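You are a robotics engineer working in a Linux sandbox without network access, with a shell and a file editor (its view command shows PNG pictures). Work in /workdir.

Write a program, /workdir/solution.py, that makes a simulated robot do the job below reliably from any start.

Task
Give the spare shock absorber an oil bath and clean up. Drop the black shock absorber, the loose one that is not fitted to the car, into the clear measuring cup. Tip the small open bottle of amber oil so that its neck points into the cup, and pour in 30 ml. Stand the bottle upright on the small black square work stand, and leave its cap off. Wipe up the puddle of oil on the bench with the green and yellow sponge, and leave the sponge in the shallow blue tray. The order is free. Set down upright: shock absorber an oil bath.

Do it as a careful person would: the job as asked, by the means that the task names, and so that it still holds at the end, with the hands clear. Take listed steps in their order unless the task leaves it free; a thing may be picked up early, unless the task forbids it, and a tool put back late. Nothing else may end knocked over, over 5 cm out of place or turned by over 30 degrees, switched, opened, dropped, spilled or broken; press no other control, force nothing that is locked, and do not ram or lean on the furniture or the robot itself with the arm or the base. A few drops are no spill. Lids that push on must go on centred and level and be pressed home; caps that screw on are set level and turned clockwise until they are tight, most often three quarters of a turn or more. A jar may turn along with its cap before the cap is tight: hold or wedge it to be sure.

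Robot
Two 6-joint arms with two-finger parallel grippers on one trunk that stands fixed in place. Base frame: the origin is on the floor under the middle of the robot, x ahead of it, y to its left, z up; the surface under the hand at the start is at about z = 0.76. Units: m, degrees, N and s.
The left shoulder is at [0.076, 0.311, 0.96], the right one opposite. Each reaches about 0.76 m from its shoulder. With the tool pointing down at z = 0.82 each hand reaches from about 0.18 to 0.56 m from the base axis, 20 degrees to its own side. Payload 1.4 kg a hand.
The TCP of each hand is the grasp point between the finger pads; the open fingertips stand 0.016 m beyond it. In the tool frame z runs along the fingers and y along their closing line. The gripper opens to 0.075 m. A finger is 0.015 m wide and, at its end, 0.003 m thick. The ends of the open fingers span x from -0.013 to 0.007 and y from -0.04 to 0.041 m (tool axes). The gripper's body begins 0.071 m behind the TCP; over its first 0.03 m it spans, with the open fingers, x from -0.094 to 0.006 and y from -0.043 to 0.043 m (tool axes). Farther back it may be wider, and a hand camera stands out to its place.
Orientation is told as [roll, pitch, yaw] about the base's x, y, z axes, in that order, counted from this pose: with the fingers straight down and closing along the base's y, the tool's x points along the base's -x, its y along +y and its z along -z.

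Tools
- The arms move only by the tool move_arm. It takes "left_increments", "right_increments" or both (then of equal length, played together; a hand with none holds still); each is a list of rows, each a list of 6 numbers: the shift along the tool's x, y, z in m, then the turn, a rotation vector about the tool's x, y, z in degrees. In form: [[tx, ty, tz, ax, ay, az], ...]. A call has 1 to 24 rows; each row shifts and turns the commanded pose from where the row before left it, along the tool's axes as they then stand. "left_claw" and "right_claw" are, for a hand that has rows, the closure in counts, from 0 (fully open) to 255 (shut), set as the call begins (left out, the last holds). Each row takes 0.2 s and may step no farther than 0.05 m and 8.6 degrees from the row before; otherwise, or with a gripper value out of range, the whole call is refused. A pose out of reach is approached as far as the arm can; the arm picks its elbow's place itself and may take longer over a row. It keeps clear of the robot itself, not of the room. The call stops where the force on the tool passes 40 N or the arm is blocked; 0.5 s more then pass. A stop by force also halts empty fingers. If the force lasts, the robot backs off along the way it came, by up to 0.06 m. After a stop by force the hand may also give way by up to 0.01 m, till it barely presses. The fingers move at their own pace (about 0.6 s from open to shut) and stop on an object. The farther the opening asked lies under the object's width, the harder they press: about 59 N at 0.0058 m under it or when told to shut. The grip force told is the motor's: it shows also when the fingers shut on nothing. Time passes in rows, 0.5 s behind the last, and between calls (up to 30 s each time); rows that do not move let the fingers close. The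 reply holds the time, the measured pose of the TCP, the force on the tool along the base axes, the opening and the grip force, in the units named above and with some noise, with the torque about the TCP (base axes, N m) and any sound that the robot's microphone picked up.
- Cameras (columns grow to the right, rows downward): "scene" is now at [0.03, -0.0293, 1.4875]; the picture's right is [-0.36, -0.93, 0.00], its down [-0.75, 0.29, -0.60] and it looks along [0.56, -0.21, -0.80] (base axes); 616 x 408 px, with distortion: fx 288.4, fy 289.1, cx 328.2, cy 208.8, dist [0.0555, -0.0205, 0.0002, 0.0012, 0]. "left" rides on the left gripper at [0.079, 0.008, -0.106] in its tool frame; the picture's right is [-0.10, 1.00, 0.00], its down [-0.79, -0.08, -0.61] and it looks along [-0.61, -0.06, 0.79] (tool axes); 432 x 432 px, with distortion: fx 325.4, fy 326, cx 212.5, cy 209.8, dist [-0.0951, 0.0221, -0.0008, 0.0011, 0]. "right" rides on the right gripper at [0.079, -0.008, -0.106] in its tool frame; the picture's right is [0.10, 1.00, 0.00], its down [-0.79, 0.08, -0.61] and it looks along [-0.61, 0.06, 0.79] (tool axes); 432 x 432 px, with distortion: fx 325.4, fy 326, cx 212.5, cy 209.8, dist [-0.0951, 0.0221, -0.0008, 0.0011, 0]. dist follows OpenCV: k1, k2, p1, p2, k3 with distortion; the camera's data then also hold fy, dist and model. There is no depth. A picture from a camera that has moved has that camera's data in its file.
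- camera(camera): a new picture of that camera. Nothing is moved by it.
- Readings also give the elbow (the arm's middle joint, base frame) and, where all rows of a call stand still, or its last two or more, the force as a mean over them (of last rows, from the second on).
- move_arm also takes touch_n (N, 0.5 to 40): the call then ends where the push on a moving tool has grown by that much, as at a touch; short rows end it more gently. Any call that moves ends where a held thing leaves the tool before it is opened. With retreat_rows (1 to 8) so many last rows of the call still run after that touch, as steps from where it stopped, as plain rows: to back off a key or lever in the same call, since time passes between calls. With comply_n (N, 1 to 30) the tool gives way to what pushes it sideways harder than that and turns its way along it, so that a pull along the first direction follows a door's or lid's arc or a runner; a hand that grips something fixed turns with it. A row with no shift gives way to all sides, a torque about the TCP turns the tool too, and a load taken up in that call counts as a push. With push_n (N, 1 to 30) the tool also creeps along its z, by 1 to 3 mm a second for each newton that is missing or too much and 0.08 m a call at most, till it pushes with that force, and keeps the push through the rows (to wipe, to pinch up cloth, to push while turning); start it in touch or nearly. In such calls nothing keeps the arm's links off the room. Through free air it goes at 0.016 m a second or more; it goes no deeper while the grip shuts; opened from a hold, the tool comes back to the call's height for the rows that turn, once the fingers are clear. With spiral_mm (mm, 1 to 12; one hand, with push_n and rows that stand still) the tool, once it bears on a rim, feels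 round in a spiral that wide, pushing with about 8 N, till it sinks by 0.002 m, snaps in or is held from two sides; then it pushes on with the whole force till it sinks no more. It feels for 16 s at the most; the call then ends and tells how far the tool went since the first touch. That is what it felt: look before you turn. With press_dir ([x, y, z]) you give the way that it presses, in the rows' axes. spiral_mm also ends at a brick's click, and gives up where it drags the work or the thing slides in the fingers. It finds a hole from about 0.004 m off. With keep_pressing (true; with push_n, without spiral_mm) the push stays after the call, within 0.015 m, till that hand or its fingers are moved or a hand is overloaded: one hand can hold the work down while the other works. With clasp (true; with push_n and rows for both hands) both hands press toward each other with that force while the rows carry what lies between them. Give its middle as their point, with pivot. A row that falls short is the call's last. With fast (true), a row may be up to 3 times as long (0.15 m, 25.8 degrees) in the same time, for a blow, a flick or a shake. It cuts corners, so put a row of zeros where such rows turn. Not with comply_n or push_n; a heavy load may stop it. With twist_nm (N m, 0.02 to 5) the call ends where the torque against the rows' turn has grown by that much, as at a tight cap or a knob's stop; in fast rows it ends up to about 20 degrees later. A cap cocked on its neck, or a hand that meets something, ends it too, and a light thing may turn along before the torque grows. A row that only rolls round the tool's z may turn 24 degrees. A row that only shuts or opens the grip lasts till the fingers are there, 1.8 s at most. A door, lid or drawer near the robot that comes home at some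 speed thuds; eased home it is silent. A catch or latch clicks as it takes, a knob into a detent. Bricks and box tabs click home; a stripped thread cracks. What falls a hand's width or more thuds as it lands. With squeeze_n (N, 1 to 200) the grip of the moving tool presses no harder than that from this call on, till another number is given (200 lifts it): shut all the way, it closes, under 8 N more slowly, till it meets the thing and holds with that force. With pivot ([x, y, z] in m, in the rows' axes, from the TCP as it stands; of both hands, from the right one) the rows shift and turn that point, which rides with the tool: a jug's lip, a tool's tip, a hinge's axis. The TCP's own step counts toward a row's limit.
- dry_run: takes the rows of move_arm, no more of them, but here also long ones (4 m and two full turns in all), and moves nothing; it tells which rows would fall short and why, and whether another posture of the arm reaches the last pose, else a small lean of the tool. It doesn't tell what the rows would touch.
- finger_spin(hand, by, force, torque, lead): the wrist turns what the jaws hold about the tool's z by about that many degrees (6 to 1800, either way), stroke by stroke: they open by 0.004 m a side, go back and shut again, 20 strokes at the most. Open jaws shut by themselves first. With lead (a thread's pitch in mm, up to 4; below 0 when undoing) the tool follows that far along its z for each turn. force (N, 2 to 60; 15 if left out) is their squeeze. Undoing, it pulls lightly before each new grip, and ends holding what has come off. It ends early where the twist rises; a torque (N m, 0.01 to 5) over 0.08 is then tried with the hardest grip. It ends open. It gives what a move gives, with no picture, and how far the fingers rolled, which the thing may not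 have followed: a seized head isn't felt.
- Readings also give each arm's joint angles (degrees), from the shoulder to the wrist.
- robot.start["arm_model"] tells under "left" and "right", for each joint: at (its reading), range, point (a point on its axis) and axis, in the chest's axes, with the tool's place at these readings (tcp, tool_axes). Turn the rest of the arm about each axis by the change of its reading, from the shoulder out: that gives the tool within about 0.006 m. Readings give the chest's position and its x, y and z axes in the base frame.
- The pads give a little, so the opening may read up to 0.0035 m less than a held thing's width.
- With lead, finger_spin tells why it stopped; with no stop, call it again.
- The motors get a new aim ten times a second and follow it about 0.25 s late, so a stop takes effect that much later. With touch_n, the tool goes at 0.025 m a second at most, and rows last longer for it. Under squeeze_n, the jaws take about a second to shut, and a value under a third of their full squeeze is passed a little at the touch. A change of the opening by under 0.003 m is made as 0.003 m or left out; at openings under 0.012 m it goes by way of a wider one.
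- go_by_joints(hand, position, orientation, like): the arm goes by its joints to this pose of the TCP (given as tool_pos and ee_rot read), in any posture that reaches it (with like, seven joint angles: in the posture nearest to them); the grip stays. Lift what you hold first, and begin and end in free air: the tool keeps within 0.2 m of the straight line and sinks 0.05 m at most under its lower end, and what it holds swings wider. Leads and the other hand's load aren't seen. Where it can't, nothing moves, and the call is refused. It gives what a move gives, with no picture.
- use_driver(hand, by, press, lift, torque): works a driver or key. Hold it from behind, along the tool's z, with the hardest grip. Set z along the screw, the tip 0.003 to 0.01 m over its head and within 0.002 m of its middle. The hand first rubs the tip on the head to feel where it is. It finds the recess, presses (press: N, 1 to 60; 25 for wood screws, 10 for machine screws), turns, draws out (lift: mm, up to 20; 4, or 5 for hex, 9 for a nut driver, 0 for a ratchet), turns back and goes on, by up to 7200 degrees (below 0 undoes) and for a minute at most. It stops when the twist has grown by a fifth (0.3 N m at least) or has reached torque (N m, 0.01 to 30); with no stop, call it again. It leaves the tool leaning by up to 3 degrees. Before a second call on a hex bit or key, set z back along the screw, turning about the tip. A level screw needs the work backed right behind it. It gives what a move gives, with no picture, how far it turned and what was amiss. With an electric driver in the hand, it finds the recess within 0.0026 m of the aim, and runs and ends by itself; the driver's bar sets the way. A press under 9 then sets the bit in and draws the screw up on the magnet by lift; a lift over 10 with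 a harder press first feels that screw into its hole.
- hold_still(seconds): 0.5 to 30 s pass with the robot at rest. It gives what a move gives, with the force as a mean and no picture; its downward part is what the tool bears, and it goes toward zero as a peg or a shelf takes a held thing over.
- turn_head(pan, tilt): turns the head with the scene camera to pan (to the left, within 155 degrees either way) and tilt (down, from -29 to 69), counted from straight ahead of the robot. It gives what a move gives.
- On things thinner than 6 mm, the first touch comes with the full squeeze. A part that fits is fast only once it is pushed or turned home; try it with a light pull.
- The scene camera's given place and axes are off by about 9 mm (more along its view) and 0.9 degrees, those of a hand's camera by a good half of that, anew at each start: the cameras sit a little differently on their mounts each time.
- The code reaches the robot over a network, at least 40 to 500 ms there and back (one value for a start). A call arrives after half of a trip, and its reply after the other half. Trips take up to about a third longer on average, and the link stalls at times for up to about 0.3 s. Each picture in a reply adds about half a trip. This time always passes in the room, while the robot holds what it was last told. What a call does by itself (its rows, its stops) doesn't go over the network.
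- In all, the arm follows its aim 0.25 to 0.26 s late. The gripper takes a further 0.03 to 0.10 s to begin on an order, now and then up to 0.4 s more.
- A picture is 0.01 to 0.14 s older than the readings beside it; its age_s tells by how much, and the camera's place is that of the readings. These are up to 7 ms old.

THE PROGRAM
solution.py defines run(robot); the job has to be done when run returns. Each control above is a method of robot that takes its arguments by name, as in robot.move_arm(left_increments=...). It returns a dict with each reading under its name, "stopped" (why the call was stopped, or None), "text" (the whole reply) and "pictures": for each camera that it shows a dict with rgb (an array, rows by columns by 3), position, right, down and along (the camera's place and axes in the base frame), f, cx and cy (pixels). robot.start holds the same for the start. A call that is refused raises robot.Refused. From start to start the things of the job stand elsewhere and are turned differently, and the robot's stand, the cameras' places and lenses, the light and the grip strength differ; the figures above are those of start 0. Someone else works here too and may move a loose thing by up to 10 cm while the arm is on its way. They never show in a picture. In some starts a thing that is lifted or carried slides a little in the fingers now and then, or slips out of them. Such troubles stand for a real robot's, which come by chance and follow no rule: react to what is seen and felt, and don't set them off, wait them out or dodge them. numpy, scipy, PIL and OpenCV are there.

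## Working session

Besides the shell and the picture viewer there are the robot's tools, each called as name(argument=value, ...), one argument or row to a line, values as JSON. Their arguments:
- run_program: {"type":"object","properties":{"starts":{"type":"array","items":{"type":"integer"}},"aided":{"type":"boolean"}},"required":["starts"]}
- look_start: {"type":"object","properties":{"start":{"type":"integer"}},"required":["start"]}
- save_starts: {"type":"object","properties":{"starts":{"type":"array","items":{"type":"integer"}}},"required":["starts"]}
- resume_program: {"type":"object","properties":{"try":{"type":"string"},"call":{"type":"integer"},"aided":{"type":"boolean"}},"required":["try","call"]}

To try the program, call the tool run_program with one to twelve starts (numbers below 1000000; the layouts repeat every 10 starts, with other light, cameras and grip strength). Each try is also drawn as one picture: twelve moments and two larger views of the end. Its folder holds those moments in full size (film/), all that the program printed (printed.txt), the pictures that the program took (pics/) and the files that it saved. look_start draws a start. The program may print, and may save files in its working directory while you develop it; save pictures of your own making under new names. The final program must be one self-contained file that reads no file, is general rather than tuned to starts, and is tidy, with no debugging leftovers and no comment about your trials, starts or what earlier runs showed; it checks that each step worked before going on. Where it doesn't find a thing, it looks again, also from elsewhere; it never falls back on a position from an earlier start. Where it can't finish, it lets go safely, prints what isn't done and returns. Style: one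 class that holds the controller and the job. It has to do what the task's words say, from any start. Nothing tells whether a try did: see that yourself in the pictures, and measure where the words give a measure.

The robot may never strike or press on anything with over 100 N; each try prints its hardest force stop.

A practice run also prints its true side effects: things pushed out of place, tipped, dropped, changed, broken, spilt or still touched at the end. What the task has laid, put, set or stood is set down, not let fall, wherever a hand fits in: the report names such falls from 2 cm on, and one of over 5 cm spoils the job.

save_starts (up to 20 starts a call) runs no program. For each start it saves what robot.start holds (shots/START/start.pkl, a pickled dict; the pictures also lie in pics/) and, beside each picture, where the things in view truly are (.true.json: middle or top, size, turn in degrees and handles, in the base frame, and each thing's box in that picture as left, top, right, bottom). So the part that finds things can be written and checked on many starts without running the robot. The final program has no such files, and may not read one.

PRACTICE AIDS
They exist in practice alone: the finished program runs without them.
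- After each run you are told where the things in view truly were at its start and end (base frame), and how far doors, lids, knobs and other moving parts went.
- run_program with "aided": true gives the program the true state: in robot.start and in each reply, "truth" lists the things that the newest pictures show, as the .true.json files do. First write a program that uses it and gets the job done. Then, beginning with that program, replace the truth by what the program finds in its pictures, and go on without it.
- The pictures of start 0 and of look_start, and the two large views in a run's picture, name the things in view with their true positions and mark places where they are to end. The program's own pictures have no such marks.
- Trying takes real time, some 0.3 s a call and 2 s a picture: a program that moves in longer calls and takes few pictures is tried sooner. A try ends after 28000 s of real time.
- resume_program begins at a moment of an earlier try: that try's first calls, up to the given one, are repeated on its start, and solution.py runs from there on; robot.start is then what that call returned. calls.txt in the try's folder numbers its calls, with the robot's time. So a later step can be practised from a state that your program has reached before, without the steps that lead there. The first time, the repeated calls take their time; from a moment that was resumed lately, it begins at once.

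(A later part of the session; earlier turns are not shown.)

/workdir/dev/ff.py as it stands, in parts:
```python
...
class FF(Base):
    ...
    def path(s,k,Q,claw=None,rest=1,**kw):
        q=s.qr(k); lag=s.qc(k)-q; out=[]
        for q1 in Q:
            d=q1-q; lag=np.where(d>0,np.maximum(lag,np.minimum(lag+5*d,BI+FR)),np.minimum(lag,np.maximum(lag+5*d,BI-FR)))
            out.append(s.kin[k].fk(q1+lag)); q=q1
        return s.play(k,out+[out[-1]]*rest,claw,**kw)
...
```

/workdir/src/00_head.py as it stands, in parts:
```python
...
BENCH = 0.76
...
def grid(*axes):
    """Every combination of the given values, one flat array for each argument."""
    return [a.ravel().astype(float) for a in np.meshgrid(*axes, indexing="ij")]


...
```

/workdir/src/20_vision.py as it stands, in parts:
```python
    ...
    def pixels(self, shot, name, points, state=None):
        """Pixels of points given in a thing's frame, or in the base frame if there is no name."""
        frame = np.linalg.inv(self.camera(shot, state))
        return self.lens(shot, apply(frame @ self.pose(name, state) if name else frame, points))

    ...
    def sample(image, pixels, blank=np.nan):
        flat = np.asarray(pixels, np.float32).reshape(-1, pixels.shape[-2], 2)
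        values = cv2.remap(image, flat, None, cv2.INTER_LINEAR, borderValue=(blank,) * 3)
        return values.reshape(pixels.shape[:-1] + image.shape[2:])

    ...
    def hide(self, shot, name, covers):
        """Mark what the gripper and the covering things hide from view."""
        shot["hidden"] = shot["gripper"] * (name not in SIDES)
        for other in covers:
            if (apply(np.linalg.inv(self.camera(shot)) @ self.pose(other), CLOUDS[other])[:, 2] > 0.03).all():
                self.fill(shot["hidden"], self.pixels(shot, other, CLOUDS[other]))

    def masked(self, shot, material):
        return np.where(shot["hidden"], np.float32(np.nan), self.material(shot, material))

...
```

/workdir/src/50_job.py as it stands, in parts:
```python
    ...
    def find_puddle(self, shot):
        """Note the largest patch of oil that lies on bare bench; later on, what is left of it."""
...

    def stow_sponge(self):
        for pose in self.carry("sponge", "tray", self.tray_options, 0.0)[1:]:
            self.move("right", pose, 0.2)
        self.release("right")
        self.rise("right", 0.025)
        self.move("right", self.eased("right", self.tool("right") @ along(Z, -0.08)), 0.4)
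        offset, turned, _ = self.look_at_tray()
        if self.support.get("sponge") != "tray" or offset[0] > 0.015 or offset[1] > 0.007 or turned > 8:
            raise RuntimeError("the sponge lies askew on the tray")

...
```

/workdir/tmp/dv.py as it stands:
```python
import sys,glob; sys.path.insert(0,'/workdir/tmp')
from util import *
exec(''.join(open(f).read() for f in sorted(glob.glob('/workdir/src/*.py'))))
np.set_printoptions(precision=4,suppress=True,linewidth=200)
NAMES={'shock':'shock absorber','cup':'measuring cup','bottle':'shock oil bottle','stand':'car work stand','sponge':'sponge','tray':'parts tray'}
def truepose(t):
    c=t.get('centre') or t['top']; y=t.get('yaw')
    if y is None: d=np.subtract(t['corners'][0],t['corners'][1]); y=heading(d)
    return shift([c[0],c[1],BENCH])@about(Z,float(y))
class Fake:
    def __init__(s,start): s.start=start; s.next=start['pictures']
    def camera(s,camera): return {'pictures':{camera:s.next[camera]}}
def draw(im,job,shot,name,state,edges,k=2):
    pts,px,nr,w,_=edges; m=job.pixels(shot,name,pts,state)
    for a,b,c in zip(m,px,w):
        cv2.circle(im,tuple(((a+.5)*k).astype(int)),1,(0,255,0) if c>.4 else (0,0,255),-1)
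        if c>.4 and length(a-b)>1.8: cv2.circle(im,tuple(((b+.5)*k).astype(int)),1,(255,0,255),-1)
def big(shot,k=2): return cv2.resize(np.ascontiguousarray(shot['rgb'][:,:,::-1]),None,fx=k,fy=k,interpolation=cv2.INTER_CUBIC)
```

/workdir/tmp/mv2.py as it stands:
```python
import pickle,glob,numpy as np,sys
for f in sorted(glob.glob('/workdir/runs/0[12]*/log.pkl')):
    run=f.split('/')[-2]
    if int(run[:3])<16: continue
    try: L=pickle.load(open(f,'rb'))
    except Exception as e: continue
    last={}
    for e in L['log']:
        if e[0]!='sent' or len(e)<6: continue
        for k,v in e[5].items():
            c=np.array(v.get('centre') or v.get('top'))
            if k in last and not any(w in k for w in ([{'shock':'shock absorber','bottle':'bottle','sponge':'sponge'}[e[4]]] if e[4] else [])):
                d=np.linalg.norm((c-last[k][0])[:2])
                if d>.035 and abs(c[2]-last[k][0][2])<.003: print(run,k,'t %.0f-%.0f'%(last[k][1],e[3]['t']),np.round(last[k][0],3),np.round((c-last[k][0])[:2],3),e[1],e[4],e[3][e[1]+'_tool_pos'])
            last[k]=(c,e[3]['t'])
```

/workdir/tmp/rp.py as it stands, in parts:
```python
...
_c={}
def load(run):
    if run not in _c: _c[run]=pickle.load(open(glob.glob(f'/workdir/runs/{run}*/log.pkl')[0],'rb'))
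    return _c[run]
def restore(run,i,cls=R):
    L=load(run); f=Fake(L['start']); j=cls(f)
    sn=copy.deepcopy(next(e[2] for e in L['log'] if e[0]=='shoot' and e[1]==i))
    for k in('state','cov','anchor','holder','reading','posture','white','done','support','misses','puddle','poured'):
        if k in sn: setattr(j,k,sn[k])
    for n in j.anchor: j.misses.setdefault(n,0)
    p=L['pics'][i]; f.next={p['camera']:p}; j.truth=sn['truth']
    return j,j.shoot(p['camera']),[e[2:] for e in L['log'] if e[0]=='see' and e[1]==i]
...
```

run_program(
  starts=[102,112,122,113,111,114],
  aided=true,
)

```text
start 102: the program ran to its end; ended at 238 s after 147 calls; force stops 0; side effects: none; picture: runs/024_start102/film.png
truly, at the start (base frame, m): shock absorber middle [0.506, 0.197, 0.768], turned -7.0 degrees; measuring cup middle [0.558, 0.275, 0.79], turned 0.0 degrees; shock oil bottle middle [0.575, -0.028, 0.814], turned 178.0 degrees; car work stand top [0.67, 0.1, 0.81], turned 180.0 degrees; sponge middle [0.421, -0.134, 0.776]; parts tray middle [0.549, -0.167, 0.77], turned -51.0 degrees; motor wire middle [0.701, -0.412, 0.762], turned -80.0 degrees; battery pack middle [0.705, -0.17, 0.771], turned -94.0 degrees; motor wire middle [0.736, -0.412, 0.762], turned -90.0 degrees; battery pack middle [0.775, -0.16, 0.771], turned -87.0 degrees; electric motor middle [0.805, -0.32, 0.787], turned -90.0 degrees; electric motor middle [0.805, -0.38, 0.787], turned -90.0 degrees; oil bottle cap middle [0.71, -0.02, 0.768], turned -90.0 degrees; car work stand middle [0.67, 0.1, 0.785], turned -90.0 degrees
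truly, at the end (base frame, m): shock absorber middle [0.557, 0.27, 0.788], turned -62.0 degrees; measuring cup middle [0.558, 0.273, 0.79], turned 0.0 degrees; shock oil bottle middle [0.669, 0.097, 0.864], turned -159.0 degrees; car work stand top [0.67, 0.1, 0.81], turned 180.0 degrees; sponge middle [0.55, -0.161, 0.78]; parts tray middle [0.548, -0.162, 0.77], turned -52.0 degrees
truly, parts that move: front left car wheel turns from 0 (shut) to 360 (open) degrees: -0 at the start, -0 to -0 on the way, -0 at the end; left steering hub turns from -18 (shut) to 18 (open) degrees: -0 at the start, -0 to -0 on the way, -0 at the end; front suspension arm turns from 0 (shut) to 6 (open) degrees: -0 at the start, -0 to -0 on the way, -0 at the end; front suspension arm turns from 0 (shut) to 6 (open) degrees: -0 at the start, -0 to -0 on the way, -0 at the end; front right car wheel turns from 0 (shut) to 360 (open) degrees: -0 at the start, -0 to -0 on the way, -0 at the end; right steering hub turns from -18 (shut) to 18 (open) degrees: -0 at the start, -0 to -0 on the way, -0 at the end; kitchen scale tare button slides from 0 (shut) to 2 (open) mm: -0 at the start, -0 to -0 on the way, -0 at the end; motor shaft turns from 0 (shut) to 360 (open) degrees: 0 at the start, 0 to 0 on the way, 0 at the end
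The cup was last measured at 29.7 ml of oil.

start 112: the program ran to its end; ended at 310 s after 151 calls; force stops 0; side effects: none; picture: runs/024_start112/film.png
truly, at the start (base frame, m): shock absorber middle [0.506, 0.197, 0.768], turned -7.0 degrees; measuring cup middle [0.558, 0.275, 0.79], turned 0.0 degrees; shock oil bottle middle [0.575, -0.028, 0.814], turned 178.0 degrees; car work stand top [0.67, 0.1, 0.81], turned 180.0 degrees; sponge middle [0.421, -0.134, 0.776]; parts tray middle [0.549, -0.167, 0.77], turned -51.0 degrees
truly, at the end (base frame, m): shock absorber middle [0.555, 0.264, 0.794], turned -77.0 degrees; measuring cup middle [0.558, 0.275, 0.79], turned 0.0 degrees; shock oil bottle middle [0.67, 0.099, 0.864], turned -164.0 degrees; car work stand top [0.67, 0.1, 0.81], turned 180.0 degrees; sponge middle [0.546, -0.161, 0.781]; parts tray middle [0.544, -0.162, 0.77], turned -52.0 degrees
truly, parts that move: front left car wheel turns from 0 (shut) to 360 (open) degrees: -0 at the start, -0 to -0 on the way, -0 at the end; front suspension arm turns from 0 (shut) to 6 (open) degrees: -0 at the start, -0 to -0 on the way, -0 at the end; front suspension arm turns from 0 (shut) to 6 (open) degrees: -0 at the start, -0 to -0 on the way, -0 at the end; front right car wheel turns from 0 (shut) to 360 (open) degrees: -0 at the start, -0 to -0 on the way, -0 at the end; right steering hub turns from -18 (shut) to 18 (open) degrees: -0 at the start, -0 to -0 on the way, -0 at the end; left steering hub turns from -18 (shut) to 18 (open) degrees: -0 at the start, -0 to -0 on the way, -0 at the end; charger mode dial turns from 0 (shut) to 120 (open) degrees: 0 at the start, 0 to 0 on the way, 0 at the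 end; charger start key slides from 0 (shut) to 2 (open) mm: -0 at the start, -0 to -0 on the way, -0 at the end
The cup was last measured at 29.8 ml of oil.

start 122: the program ran to its end; ended at 243 s after 134 calls; force stops 0; side effects: none; picture: runs/024_start122/film.png
truly, at the start (base frame, m): shock absorber middle [0.506, 0.197, 0.768], turned -7.0 degrees; measuring cup middle [0.558, 0.275, 0.79], turned 0.0 degrees; shock oil bottle middle [0.575, -0.028, 0.814], turned 178.0 degrees; car work stand top [0.67, 0.1, 0.81], turned 180.0 degrees; sponge middle [0.421, -0.134, 0.776]; parts tray middle [0.549, -0.167, 0.77], turned -51.0 degrees
truly, at the end (base frame, m): shock absorber middle [0.559, 0.272, 0.788], turned -66.0 degrees; measuring cup middle [0.558, 0.274, 0.79], turned 0.0 degrees; shock oil bottle middle [0.667, 0.097, 0.864], turned -165.0 degrees; car work stand top [0.67, 0.1, 0.81], turned 180.0 degrees; sponge middle [0.549, -0.161, 0.781]; parts tray middle [0.548, -0.162, 0.77], turned -52.0 degrees
truly, parts that move: front left car wheel turns from 0 (shut) to 360 (open) degrees: -0 at the start, -0 to -0 on the way, -0 at the end; front suspension arm turns from 0 (shut) to 6 (open) degrees: -0 at the start, -0 to -0 on the way, -0 at the end; front suspension arm turns from 0 (shut) to 6 (open) degrees: -0 at the start, -0 to -0 on the way, -0 at the end; front right car wheel turns from 0 (shut) to 360 (open) degrees: -0 at the start, -0 to -0 on the way, -0 at the end; right steering hub turns from -18 (shut) to 18 (open) degrees: -0 at the start, -0 to -0 on the way, -0 at the end; kitchen scale tare button slides from 0 (shut) to 2 (open) mm: -0 at the start, -0 to -0 on the way, -0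 at the end; left steering hub turns from -18 (shut) to 18 (open) degrees: -0 at the start, -0 to -0 on the way, -0 at the end; charger mode dial turns from 0 (shut) to 120 (open) degrees: 0 at the start, 0 to 0 on the way, 0 at the end
The cup was last measured at 29.1 ml of oil.

start 113: the program ran to its end; ended at 285 s after 139 calls; force stops 0; side effects: none; picture: runs/024_start113/film.png
truly, at the start (base frame, m): shock absorber middle [0.381, 0.145, 0.768], turned 108.0 degrees; measuring cup middle [0.497, 0.216, 0.79], turned -168.0 degrees; shock oil bottle middle [0.521, 0.111, 0.814], turned -24.0 degrees; car work stand top [0.62, 0.1, 0.81], turned 180.0 degrees; sponge middle [0.428, -0.181, 0.776]; parts tray middle [0.555, -0.15, 0.77], turned -167.0 degrees; battery pack middle [0.655, -0.17, 0.771], turned -94.0 degrees; solder reel middle [0.665, -0.506, 0.772], turned -90.0 degrees; electric motor middle [0.755, -0.32, 0.787], turned -90.0 degrees; battery pack middle [0.725, -0.16, 0.771], turned -87.0 degrees; electric motor middle [0.755, -0.38, 0.787], turned -90.0 degrees; oil bottle cap middle [0.66, -0.02, 0.768], turned -90.0 degrees; car work stand middle [0.62, 0.1, 0.785], turned -90.0 degrees; charger mode dial middle [0.831, -0.235, 0.81], turned to 0.0 degrees (shut 0.0, open 120.0)
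truly, at the end (base frame, m): shock absorber middle [0.498, 0.213, 0.788], turned -30.0 degrees; measuring cup middle [0.496, 0.215, 0.79], turned -169.0 degrees; shock oil bottle middle [0.618, 0.102, 0.864], turned -65.0 degrees; car work stand top [0.62, 0.1, 0.81], turned -180.0 degrees; sponge middle [0.553, -0.147, 0.781]; parts tray middle [0.553, -0.147, 0.77], turned -169.0 degrees
truly, parts that move: charger mode dial turns from 0 (shut) to 120 (open) degrees: 0 at the start, 0 to 0 on the way, 0 at the end; front left car wheel turns from 0 (shut) to 360 (open) degrees: -0 at the start, -0 to -0 on the way, -0 at the end; front suspension arm turns from 0 (shut) to 6 (open) degrees: -0 at the start, -0 to -0 on the way, -0 at the end; left steering hub turns from -18 (shut) to 18 (open) degrees: -0 at the start, -0 to -0 on the way, -0 at the end; front suspension arm turns from 0 (shut) to 6 (open) degrees: -0 at the start, -0 to -0 on the way, -0 at the end; right steering hub turns from -18 (shut) to 18 (open) degrees: -0 at the start, -0 to -0 on the way, -0 at the end; front right car wheel turns from 0 (shut) to 360 (open) degrees: -0 at the start, -0 to -0 on the way, -0 at the end; kitchen scale tare button slides from 0 (shut) to 2 (open) mm: -0 at the start, -0 to -0 on the way, -0 at the end
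The cup was last measured at 29.0 ml of oil.

start 111: the program ran to its end; ended at 257 s after 151 calls; force stops 0; side effects: none; picture: runs/024_start111/film.png
truly, at the start (base frame, m): shock absorber middle [0.545, 0.268, 0.768], turned -149.0 degrees; measuring cup middle [0.442, 0.188, 0.79], turned 85.0 degrees; shock oil bottle middle [0.62, 0.008, 0.814], turned 174.0 degrees; car work stand top [0.67, 0.15, 0.81], turned -180.0 degrees; sponge middle [0.434, -0.069, 0.776]; parts tray middle [0.593, -0.101, 0.77], turned -51.0 degrees; motor wire middle [0.701, -0.362, 0.762], turned -80.0 degrees; solder reel middle [0.715, -0.456, 0.772], turned -90.0 degrees; battery pack middle [0.705, -0.12, 0.771], turned -94.0 degrees; electric motor middle [0.805, -0.33, 0.787], turned -90.0 degrees; electric motor middle [0.805, -0.27, 0.787], turned -90.0 degrees; battery pack middle [0.775, -0.11, 0.771], turned -87.0 degrees
truly, at the end (base frame, m): shock absorber middle [0.434, 0.175, 0.794], turned 137.0 degrees; measuring cup middle [0.442, 0.187, 0.79], turned 85.0 degrees; shock oil bottle middle [0.667, 0.147, 0.864], turned -176.0 degrees; car work stand top [0.67, 0.15, 0.81], turned 180.0 degrees; sponge middle [0.591, -0.099, 0.781]; parts tray middle [0.589, -0.1, 0.77], turned -52.0 degrees
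truly, parts that move: front left car wheel turns from 0 (shut) to 360 (open) degrees: -0 at the start, -0 to -0 on the way, -0 at the end; front suspension arm turns from 0 (shut) to 6 (open) degrees: -0 at the start, -0 to -0 on the way, -0 at the end; front suspension arm turns from 0 (shut) to 6 (open) degrees: -0 at the start, -0 to -0 on the way, -0 at the end; front right car wheel turns from 0 (shut) to 360 (open) degrees: -0 at the start, -0 to -0 on the way, -0 at the end; right steering hub turns from -18 (shut) to 18 (open) degrees: -0 at the start, -0 to -0 on the way, -0 at the end; left steering hub turns from -18 (shut) to 18 (open) degrees: -0 at the start, -0 to -0 on the way, -0 at the end; charger mode dial turns from 0 (shut) to 120 (open) degrees: 0 at the start, 0 to 0 on the way, 0 at the end; front suspension arm turns from 0 (shut) to 6 (open) degrees: -0 at the start, -0 to -0 on the way, -0 at the end
The cup was last measured at 30.2 ml of oil.

start 114: the program ran to its end; ended at 259 s after 153 calls; force stops 0; side effects: none; picture: runs/024_start114/film.png
truly, at the start (base frame, m): shock absorber middle [0.467, 0.166, 0.768], turned 20.0 degrees; measuring cup middle [0.585, 0.138, 0.79], turned -154.0 degrees; shock oil bottle middle [0.64, -0.057, 0.814], turned -15.0 degrees; car work stand top [0.72, 0.05, 0.81], turned 180.0 degrees; sponge middle [0.466, -0.14, 0.776]; parts tray middle [0.621, -0.187, 0.77], turned 110.0 degrees
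truly, at the end (base frame, m): shock absorber middle [0.579, 0.134, 0.788], turned -103.0 degrees; measuring cup middle [0.582, 0.136, 0.79], turned -153.0 degrees; shock oil bottle middle [0.708, 0.056, 0.864], turned -6.0 degrees; car work stand top [0.72, 0.05, 0.81], turned 180.0 degrees; sponge middle [0.623, -0.195, 0.78]; parts tray middle [0.621, -0.196, 0.77], turned 110.0 degrees
truly, parts that move: front left car wheel turns from 0 (shut) to 360 (open) degrees: -0 at the start, -0 to -0 on the way, -0 at the end; front suspension arm turns from 0 (shut) to 6 (open) degrees: -0 at the start, -0 to -0 on the way, -0 at the end; front suspension arm turns from 0 (shut) to 6 (open) degrees: -0 at the start, -0 to -0 on the way, -0 at the end; front right car wheel turns from 0 (shut) to 360 (open) degrees: -0 at the start, -0 to -0 on the way, -0 at the end; right steering hub turns from -18 (shut) to 18 (open) degrees: -0 at the start, -0 to -0 on the way, -0 at the end; left steering hub turns from -18 (shut) to 18 (open) degrees: -0 at the start, -0 to -0 on the way, -0 at the end; front suspension arm turns from 0 (shut) to 6 (open) degrees: -0 at the start, -0 to -0 on the way, -0 at the end; charger mode dial turns from 0 (shut) to 120 (open) degrees: 0 at the start, 0 to 0 on the way, 0 at the end
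bathe_shock: the shock is not where it was expected
The cup was last measured at 31.2 ml of oil.
```

```bash
cd /workdir/tmp && sed -i "s/            c=np.array(v.get/            if k not in ('shock absorber','measuring cup','shock oil bottle','car work stand','sponge','parts tray'): continue\n            c=np.array(v.get/" mv2.py && python mv2.py | head -30; cd ..; grep -hE "stroke|patch|TROUBLE" runs/024_*/out.txt | cut -c1-110; grep -c "== wipe" runs/024_*/out.txt
```

```text
016_start33 measuring cup t 302-307 [0.497 0.216 0.79 ] [-0.054  0.006] left None [0.4603, 0.0853, 0.8463]
016_start34 shock absorber t 209-211 [0.467 0.166 0.768] [ 0.019 -0.075] left None [0.474, 0.1748, 0.8302]
019_start60 shock absorber t 223-225 [0.368 0.114 0.768] [ 0.027 -0.049] left None [0.3333, 0.1062, 0.8225]
019_start69 shock absorber t 229-232 [0.436 0.103 0.768] [ 0.063 -0.021] left None [0.4524, 0.0854, 0.8276]
020_start85 shock absorber t 208-210 [0.473 0.273 0.768] [0.035 0.079] left None [0.442, 0.2423, 0.8264]
021_start86 shock absorber t 249-251 [0.466 0.08  0.768] [-0.006 -0.099] left None [0.4748, 0.0779, 0.8191]
021_start95 shock absorber t 232-234 [0.473 0.273 0.768] [0.063 0.055] left None [0.4405, 0.24, 0.8295]
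024_start114 shock absorber t 203-205 [0.467 0.166 0.768] [ 0.058 -0.074] left None [0.4756, 0.1782, 0.8318]
  patch 281 [0.4829 0.0296 0.76  ] 0.0
  stroke 45.0 -1.0 0.01 0.065 0.01 0.0676 13.1074
  patch 265 [0.4949 0.0812 0.76  ] 0.0
  stroke 0.0 1.0 0.0 0.065 0.02 0.0 2.0127
  patch 12 [0.4845 0.124  0.76  ] 0.0
  stroke 30.0 1.0 0.0 0.055 -0.01 0.0 5.656
  patch 270 [0.4798 0.0483 0.76  ] 0.0
  stroke 45.0 -1.0 0.0 0.065 0.02 0.0 1.4494
  patch 296 [0.4284 0.0466 0.76  ] 0.0
  stroke 120.0 -1.0 0.0 0.065 0.01 0.0034 4.2712
  patch 259 [ 0.538  -0.0072  0.76  ] 0.0
  stroke 75.0 -1.0 0.0 0.065 0.01 0.0039 3.5432
  TROUBLE RuntimeError('the shock is not where it was expected')
  patch 287 [0.4796 0.0521 0.76  ] 0.0
  stroke 45.0 -1.0 0.0 0.065 0.02 0.0 1.2437
runs/024_start102/out.txt:1
runs/024_start111/out.txt:2
runs/024_start112/out.txt:1
runs/024_start113/out.txt:1
runs/024_start114/out.txt:1
runs/024_start122/out.txt:1
```

```bash
cd /workdir/tmp && cat > w5.py <<'E'
from rp import *
ims=[]
for run in sys.argv[1:]:
    L=load(run); sh=[e for e in L['log'] if e[0]=='shoot' and L['pics'][e[1]]['camera']=='scene']
    first=sh[0][1]; p0=sh[1][2]['puddle']
    idx=[first]+[next(e[1] for e in sh if 'wipe' in e[2]['done'])]+[next(e[1] for e in sh if 'stow_sponge' in e[2]['done'])]
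    col=[]
    for i in idx:
        j,s,_=restore(run,i); c=j.pixels(s,None,p0.mean(0)[None])[0]
        im=cv2.getRectSubPix(big(s,4),(280,220),tuple(c*4)); cv2.putText(im,f'{run[-3:]} {i}',(5,15),0,.5,(255,255,0),1); col.append(im)
    ims.append(np.vstack(col))
cv2.imwrite('a.png',np.hstack(ims))
E
python w5.py 024_start102 024_start111 024_start112 024_start113 024_start114 024_start122
```

```text
(no output)
```

View /workdir/tmp/a.png

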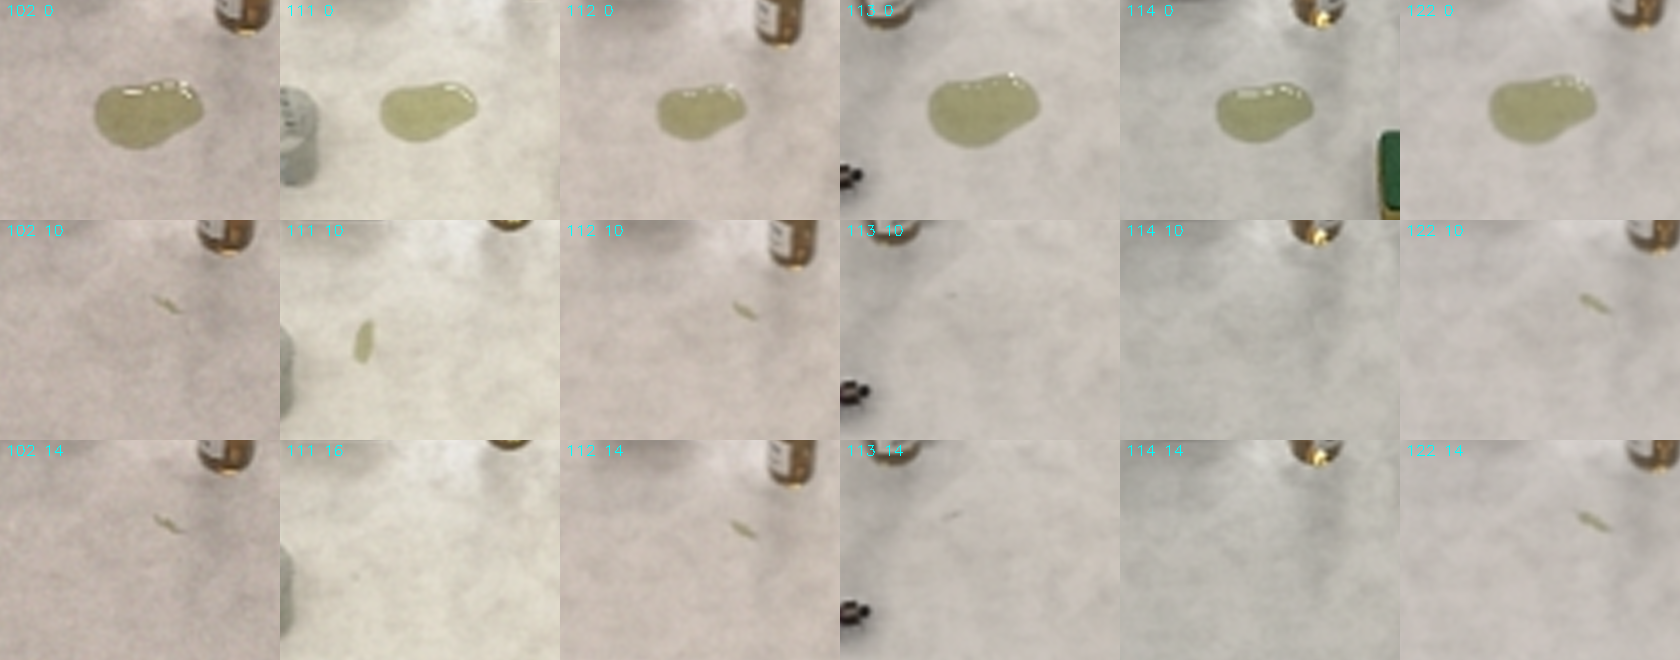

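```bash
cd /workdir/tmp && grep -n "def material" -A48 ../src/20_vision.py && grep -n "def hide" -A22 ../src/20_vision.py && cat > w6.py <<'E'
from rp import *
import os
for d in sorted(glob.glob('/workdir/runs/02[14]_start*')):
    run=os.path.basename(d); _c.clear() if '_c' in globals() else None
    L=load(run); sh=[e for e in L['log'] if e[0]=='shoot' and L['pics'][e[1]]['camera']=='scene']
    p0=sh[1][2]['puddle']; i=next(e[1] for e in sh if 'wipe' in e[2]['done'])
    j0,s0,_=restore(run,0); j,s,_=restore(run,i); j0.state=j.state.copy(); j0.anchor={}; j0.holder={}; j0.puddle=p0; j0.find_puddle(s0); p1=j0.puddle
    j.hide(s,None,j.anchor)
    xs, ys = np.arange(.30, .78, .003), np.arange(-.35, .40, .003)
    spots = np.stack(grid(xs, ys, [BENCH]), -1).reshape(len(xs), len(ys), 3)
    oil=j.sample(j.masked(s,'oil'),j.pixels(s,None,spots)); dist=cdist(spots.reshape(-1,3),p1).min(1).reshape(oil.shape)
    o=np.nan_to_num(oil)
    print(run,'shift',np.round((p1.mean(0)-p0.mean(0))[:2]*1000),len(p1),'in max %.2f n>.5 %d n>.25 %d n>.1 %d'%(o[dist<.008].max(),(o[dist<.008]>.5).sum(),(o[dist<.008]>.25).sum(),(o[dist<.008]>.1).sum()),'ring max %.2f'%o[(dist>.008)&(dist<.03)].max())
E
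python w6.py
```

```text
65:    def material(self, shot, name):
66-        """An image that steps up by one from the surroundings into a material."""
67-        if name not in shot["materials"]:
68-            red, green, blue = np.moveaxis(cv2.GaussianBlur(shot["colour"], (0, 0), 0.7) + 0.02, -1, 0)
69-            light, warm, cool = (red + green + blue) / 3, red / green, blue / green
70-            scourer = ramp(warm, .95, .83) * ramp(cool, 1.0, .92)
71-            foam = ramp(cool, .75, .55) * ramp(warm, 1.45, 1.30)
72-            tinted = ramp(np.maximum(abs(warm - 1), abs(cool - 1)), .12, .3)
73-            image = {
74-                "green": lambda: scourer,
75-                "sponge": lambda: np.maximum(scourer, foam),
76-                "blue": lambda: ramp(blue / red, 1.2, 1.7),
77-                "collar": lambda: ramp(light / ndimage.grey_closing(light, 13), .85, .6) * ramp(blue / red, .72, .9),
78-                "dark": lambda: ramp(light, .70, .40) * (1 - tinted),
79-                "deep": lambda: np.maximum(ramp(light, .68, .40), tinted * ramp(warm, 1.1, 1.25)),
80-                "spring": lambda: ramp(warm, 1.08, 1.2) * ramp(cool, .88, 1.0) * ramp(light, .7, .5),
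81-                "golden": lambda: ramp(blue / red, .94, .82) * ramp(warm, .97, 1.02) * ramp(warm, 1.65, 1.45),
82-                "haze": lambda: ramp(light, .42, .52) * ramp(light, 1.02, .9) * (1 - tinted),
83-                "shade": lambda: np.where(ndimage.maximum_filter((light < .28) | (blue < .5 * red) | (warm < .8), 3),
84-                                          np.nan, -np.log(light) / .22),
85-                "bath": lambda: ramp(blue / red, .95, .83) * ramp(light, .2, .3),
86-                "dim": lambda: -np.log(light) / .25,
87-                "unblue": lambda: -np.log(blue) / .4,
88-                "black": lambda: ramp(red, .36, .26) * ramp(blue / red, .4, .6),
89-                "bench": lambda: ramp(light, .42, .52) * (1 - tinted),
90-                "amber": lambda: ramp(blue / red, .88, .70) * ramp(warm, 1.65, 1.45)
91-                * ramp(warm - 1, 0.01, 0.02 + 0.45 * abs(1 - cool)) ** 3,
92-                "oil": lambda: ramp(cool, .93, .84) * ramp(warm, 1.10, 1.06) * ramp(warm, .88, .94)
93-                * ramp(cool, .50, .60) * ramp(light, .35, .5),
94-                "glass": lambda: np.where(ndimage.maximum_filter((light < .42) | (tinted > .3), 3),
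95-                                          np.nan, -np.log(light) / .18),
96-            }[name]()
97-            shot["materials"][name] = image.astype(np.float32)
98-        return shot["materials"][name]
99-
100-    def parts(self, shot, name):
101-        if name == "sponge" and name in self.holder:
102-            return SQUEEZED
103-        if self.support.get(name) == "tray":
104-            return SOAKED
105-        if name == "bottle" and name in self.holder and self.tilt() > 50:
106-            return SHAPES[name][1:]
107-        if name in SIDES:
108-            return ([("dark", tip, (.001, 1)) for tip in self.fingers(name, FINGERTIP)]
109-                    + [("dark", shank, (-.035, -.004)) for shank in self.fingers(name, FINGER_SHANK)])
110-        return FROM_ABOVE[name] if name in FROM_ABOVE and self.steepness(shot, name) > 38 else SHAPES[name]
111-
112-    def steepness(self, shot, name):
113-        """How far from above a camera looks at a thing."""
147:    def hide(self, shot, name, covers):
148-        """Mark what the gripper and the covering things hide from view."""
149-        shot["hidden"] = shot["gripper"] * (name not in SIDES)
150-        for other in covers:
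151-            if (apply(np.linalg.inv(self.camera(shot)) @ self.pose(other), CLOUDS[other])[:, 2] > 0.03).all():
152-                self.fill(shot["hidden"], self.pixels(shot, other, CLOUDS[other]))
153-
154-    def masked(self, shot, material):
155-        return np.where(shot["hidden"], np.float32(np.nan), self.material(shot, material))
156-
157-    @staticmethod
158-    def balance(normals):
159-        """Weights that give each direction of an outline the same say."""
160-        weights = 1 / (2 + (np.maximum(normals @ normals.T, 0) ** 8).sum(1))
161-        return weights / weights.sum()
162-
163-    def slide(self, shot, outline, reach):
164-        """The shift in the picture, within reach, that lays an outline best on its material."""
165-        _, pixels, normals = map(np.concatenate, list(zip(*outline))[1:])
166-        gap = 1.2 + 0.025 * np.ptp(pixels, axis=0).max()
167-        weights = self.balance(normals)
168-        shifts = np.stack(grid(*[np.linspace(-reach, reach, 2 * int(reach / max(1, gap / 2)) + 1)] * 2), -1)
169-        scores = []
021_start73 shift [-13.  -8.] 274 in max 0.00 n>.5 0 n>.25 0 n>.1 0 ring max 0.00
021_start80 shift [  7. -13.] 284 in max 0.00 n>.5 0 n>.25 0 n>.1 0 ring max 0.00
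021_start81 shift [-14.   3.] 263 in max 0.27 n>.5 0 n>.25 2 n>.1 12 ring max 0.00
021_start82 shift [-14.  -5.] 267 in max 0.03 n>.5 0 n>.25 0 n>.1 0 ring max 0.01
021_start83 shift [ -2. -13.] 286 in max 0.00 n>.5 0 n>.25 0 n>.1 0 ring max 0.00
021_start86 shift [12.  1.] 249 in max 0.41 n>.5 0 n>.25 11 n>.1 22 ring max 0.25
021_start87 shift [-8.  6.] 292 in max 0.00 n>.5 0 n>.25 0 n>.1 0 ring max 0.00
021_start88 shift [ 6. -2.] 285 in max 0.00 n>.5 0 n>.25 0 n>.1 0 ring max 0.00
021_start89 shift [-5. -9.] 261 in max 0.00 n>.5 0 n>.25 0 n>.1 0 ring max 0.00
021_start93 shift [22.  2.] 286 in max 0.00 n>.5 0 n>.25 0 n>.1 0 ring max 0.00
021_start94 shift [-2. 12.] 260 in max 0.00 n>.5 0 n>.25 0 n>.1 0 ring max 0.00
021_start95 shift [-18. -19.] 265 in max 0.00 n>.5 0 n>.25 0 n>.1 0 ring max 0.00
024_start102 shift [-2.  9.] 280 in max 0.12 n>.5 0 n>.25 0 n>.1 3 ring max 0.05
024_start111 shift [-13.  15.] 261 in max 0.84 n>.5 21 n>.25 31 n>.1 43 ring max 0.00
024_start112 shift [ -2. -10.] 266 in max 0.13 n>.5 0 n>.25 0 n>.1 3 ring max 0.03
024_start113 shift [ 5. -5.] 296 in max 0.00 n>.5 0 n>.25 0 n>.1 0 ring max 0.00
024_start114 shift [1. 1.] 267 in max 0.00 n>.5 0 n>.25 0 n>.1 0 ring max 0.00
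024_start122 shift [ -0. -11.] 281 in max 0.18 n>.5 0 n>.25 0 n>.1 5 ring max 0.05
```

```bash
cd /workdir/tmp && cat > w7.py <<'E'
import rp
from rp import *
import os
ims=[]
for d in sorted(glob.glob('/workdir/runs/02[014]_start*')):
    run=os.path.basename(d); rp._c.clear()
    L=load(run); sh=[e for e in L['log'] if e[0]=='shoot' and L['pics'][e[1]]['camera']=='scene']
    p0=sh[1][2]['puddle']; I=[e[1] for e in sh if 'wipe' in e[2]['done'] and e[2]['support'].get('sponge')!='tray']
    if not I: continue
    j0,s0,_=restore(run,0); j,s,_=restore(run,I[0]); j0.state=j.state.copy(); j0.anchor={}; j0.holder={}; j0.puddle=p0; j0.find_puddle(s0); p1=j0.puddle
    xs, ys = np.arange(.30, .78, .003), np.arange(-.35, .40, .003)
    spots = np.stack(grid(xs, ys, [BENCH]), -1).reshape(len(xs), len(ys), 3)
    dist=cdist(spots.reshape(-1,3),p1).min(1).reshape(spots.shape[:2])
    for i in I:
        j,s,_=restore(run,i); j.hide(s,None,j.anchor)
        red, green, blue = np.moveaxis(cv2.GaussianBlur(s["colour"], (0, 0), 0.7) + 0.02, -1, 0); cool=blue/green
        st=(cv2.medianBlur(cool.astype(np.float32),5)*0+ndimage.median_filter(cool,11)-cool).astype(np.float32)
        o=np.nan_to_num(j.sample(np.where(s['hidden'],np.float32(np.nan),st),j.pixels(s,None,spots))); a=o[dist<.008]
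        print(run,i,'max %.3f sd %.4f n>.03 %d n>.04 %d'%(a.max(),a.std(),(a>.03).sum(),(a>.04).sum()),'ring max %.3f'%o[(dist>.008)&(dist<.02)].max())
E
python w7.py
```

```text
020_start70 10 max 0.007 sd 0.0020 n>.03 0 n>.04 0 ring max 0.006
020_start71 10 max 0.037 sd 0.0052 n>.03 3 n>.04 0 ring max 0.020
020_start72 10 max 0.014 sd 0.0038 n>.03 0 n>.04 0 ring max 0.011
020_start73 10 max 0.006 sd 0.0020 n>.03 0 n>.04 0 ring max 0.006
020_start74 10 max 0.004 sd 0.0017 n>.03 0 n>.04 0 ring max 0.004
020_start75 10 max 0.009 sd 0.0029 n>.03 0 n>.04 0 ring max 0.009
020_start76 10 max 0.008 sd 0.0023 n>.03 0 n>.04 0 ring max 0.006
020_start77 10 max 0.014 sd 0.0040 n>.03 0 n>.04 0 ring max 0.008
020_start78 10 max 0.008 sd 0.0030 n>.03 0 n>.04 0 ring max 0.007
020_start79 10 max 0.007 sd 0.0027 n>.03 0 n>.04 0 ring max 0.007
020_start84 10 max 0.006 sd 0.0020 n>.03 0 n>.04 0 ring max 0.004
020_start85 10 max 0.014 sd 0.0043 n>.03 0 n>.04 0 ring max 0.011
021_start73 10 max 0.007 sd 0.0019 n>.03 0 n>.04 0 ring max 0.005
021_start80 10 max 0.005 sd 0.0019 n>.03 0 n>.04 0 ring max 0.005
021_start81 10 max 0.087 sd 0.0183 n>.03 38 n>.04 33 ring max 0.032
021_start82 10 max 0.066 sd 0.0100 n>.03 14 n>.04 10 ring max 0.058
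021_start83 10 max 0.011 sd 0.0032 n>.03 0 n>.04 0 ring max 0.009
021_start86 10 max 0.092 sd 0.0210 n>.03 44 n>.04 38 ring max 0.076
021_start87 10 max 0.020 sd 0.0066 n>.03 0 n>.04 0 ring max 0.013
021_start88 10 max 0.006 sd 0.0020 n>.03 0 n>.04 0 ring max 0.004
021_start89 10 max 0.013 sd 0.0036 n>.03 0 n>.04 0 ring max 0.011
021_start93 10 max 0.014 sd 0.0050 n>.03 0 n>.04 0 ring max 0.014
021_start94 10 max 0.010 sd 0.0038 n>.03 0 n>.04 0 ring max 0.008
021_start95 10 max 0.025 sd 0.0036 n>.03 0 n>.04 0 ring max 0.021
024_start102 10 max 0.072 sd 0.0101 n>.03 12 n>.04 9 ring max 0.054
024_start111 10 max 0.121 sd 0.0293 n>.03 65 n>.04 57 ring max 0.040
024_start111 12 max 0.008 sd 0.0026 n>.03 0 n>.04 0 ring max 0.009
024_start112 10 max 0.077 sd 0.0128 n>.03 22 n>.04 15 ring max 0.065
024_start113 10 max 0.006 sd 0.0021 n>.03 0 n>.04 0 ring max 0.006
024_start114 10 max 0.007 sd 0.0021 n>.03 0 n>.04 0 ring max 0.006
024_start122 10 max 0.077 sd 0.0126 n>.03 20 n>.04 15 ring max 0.058
```

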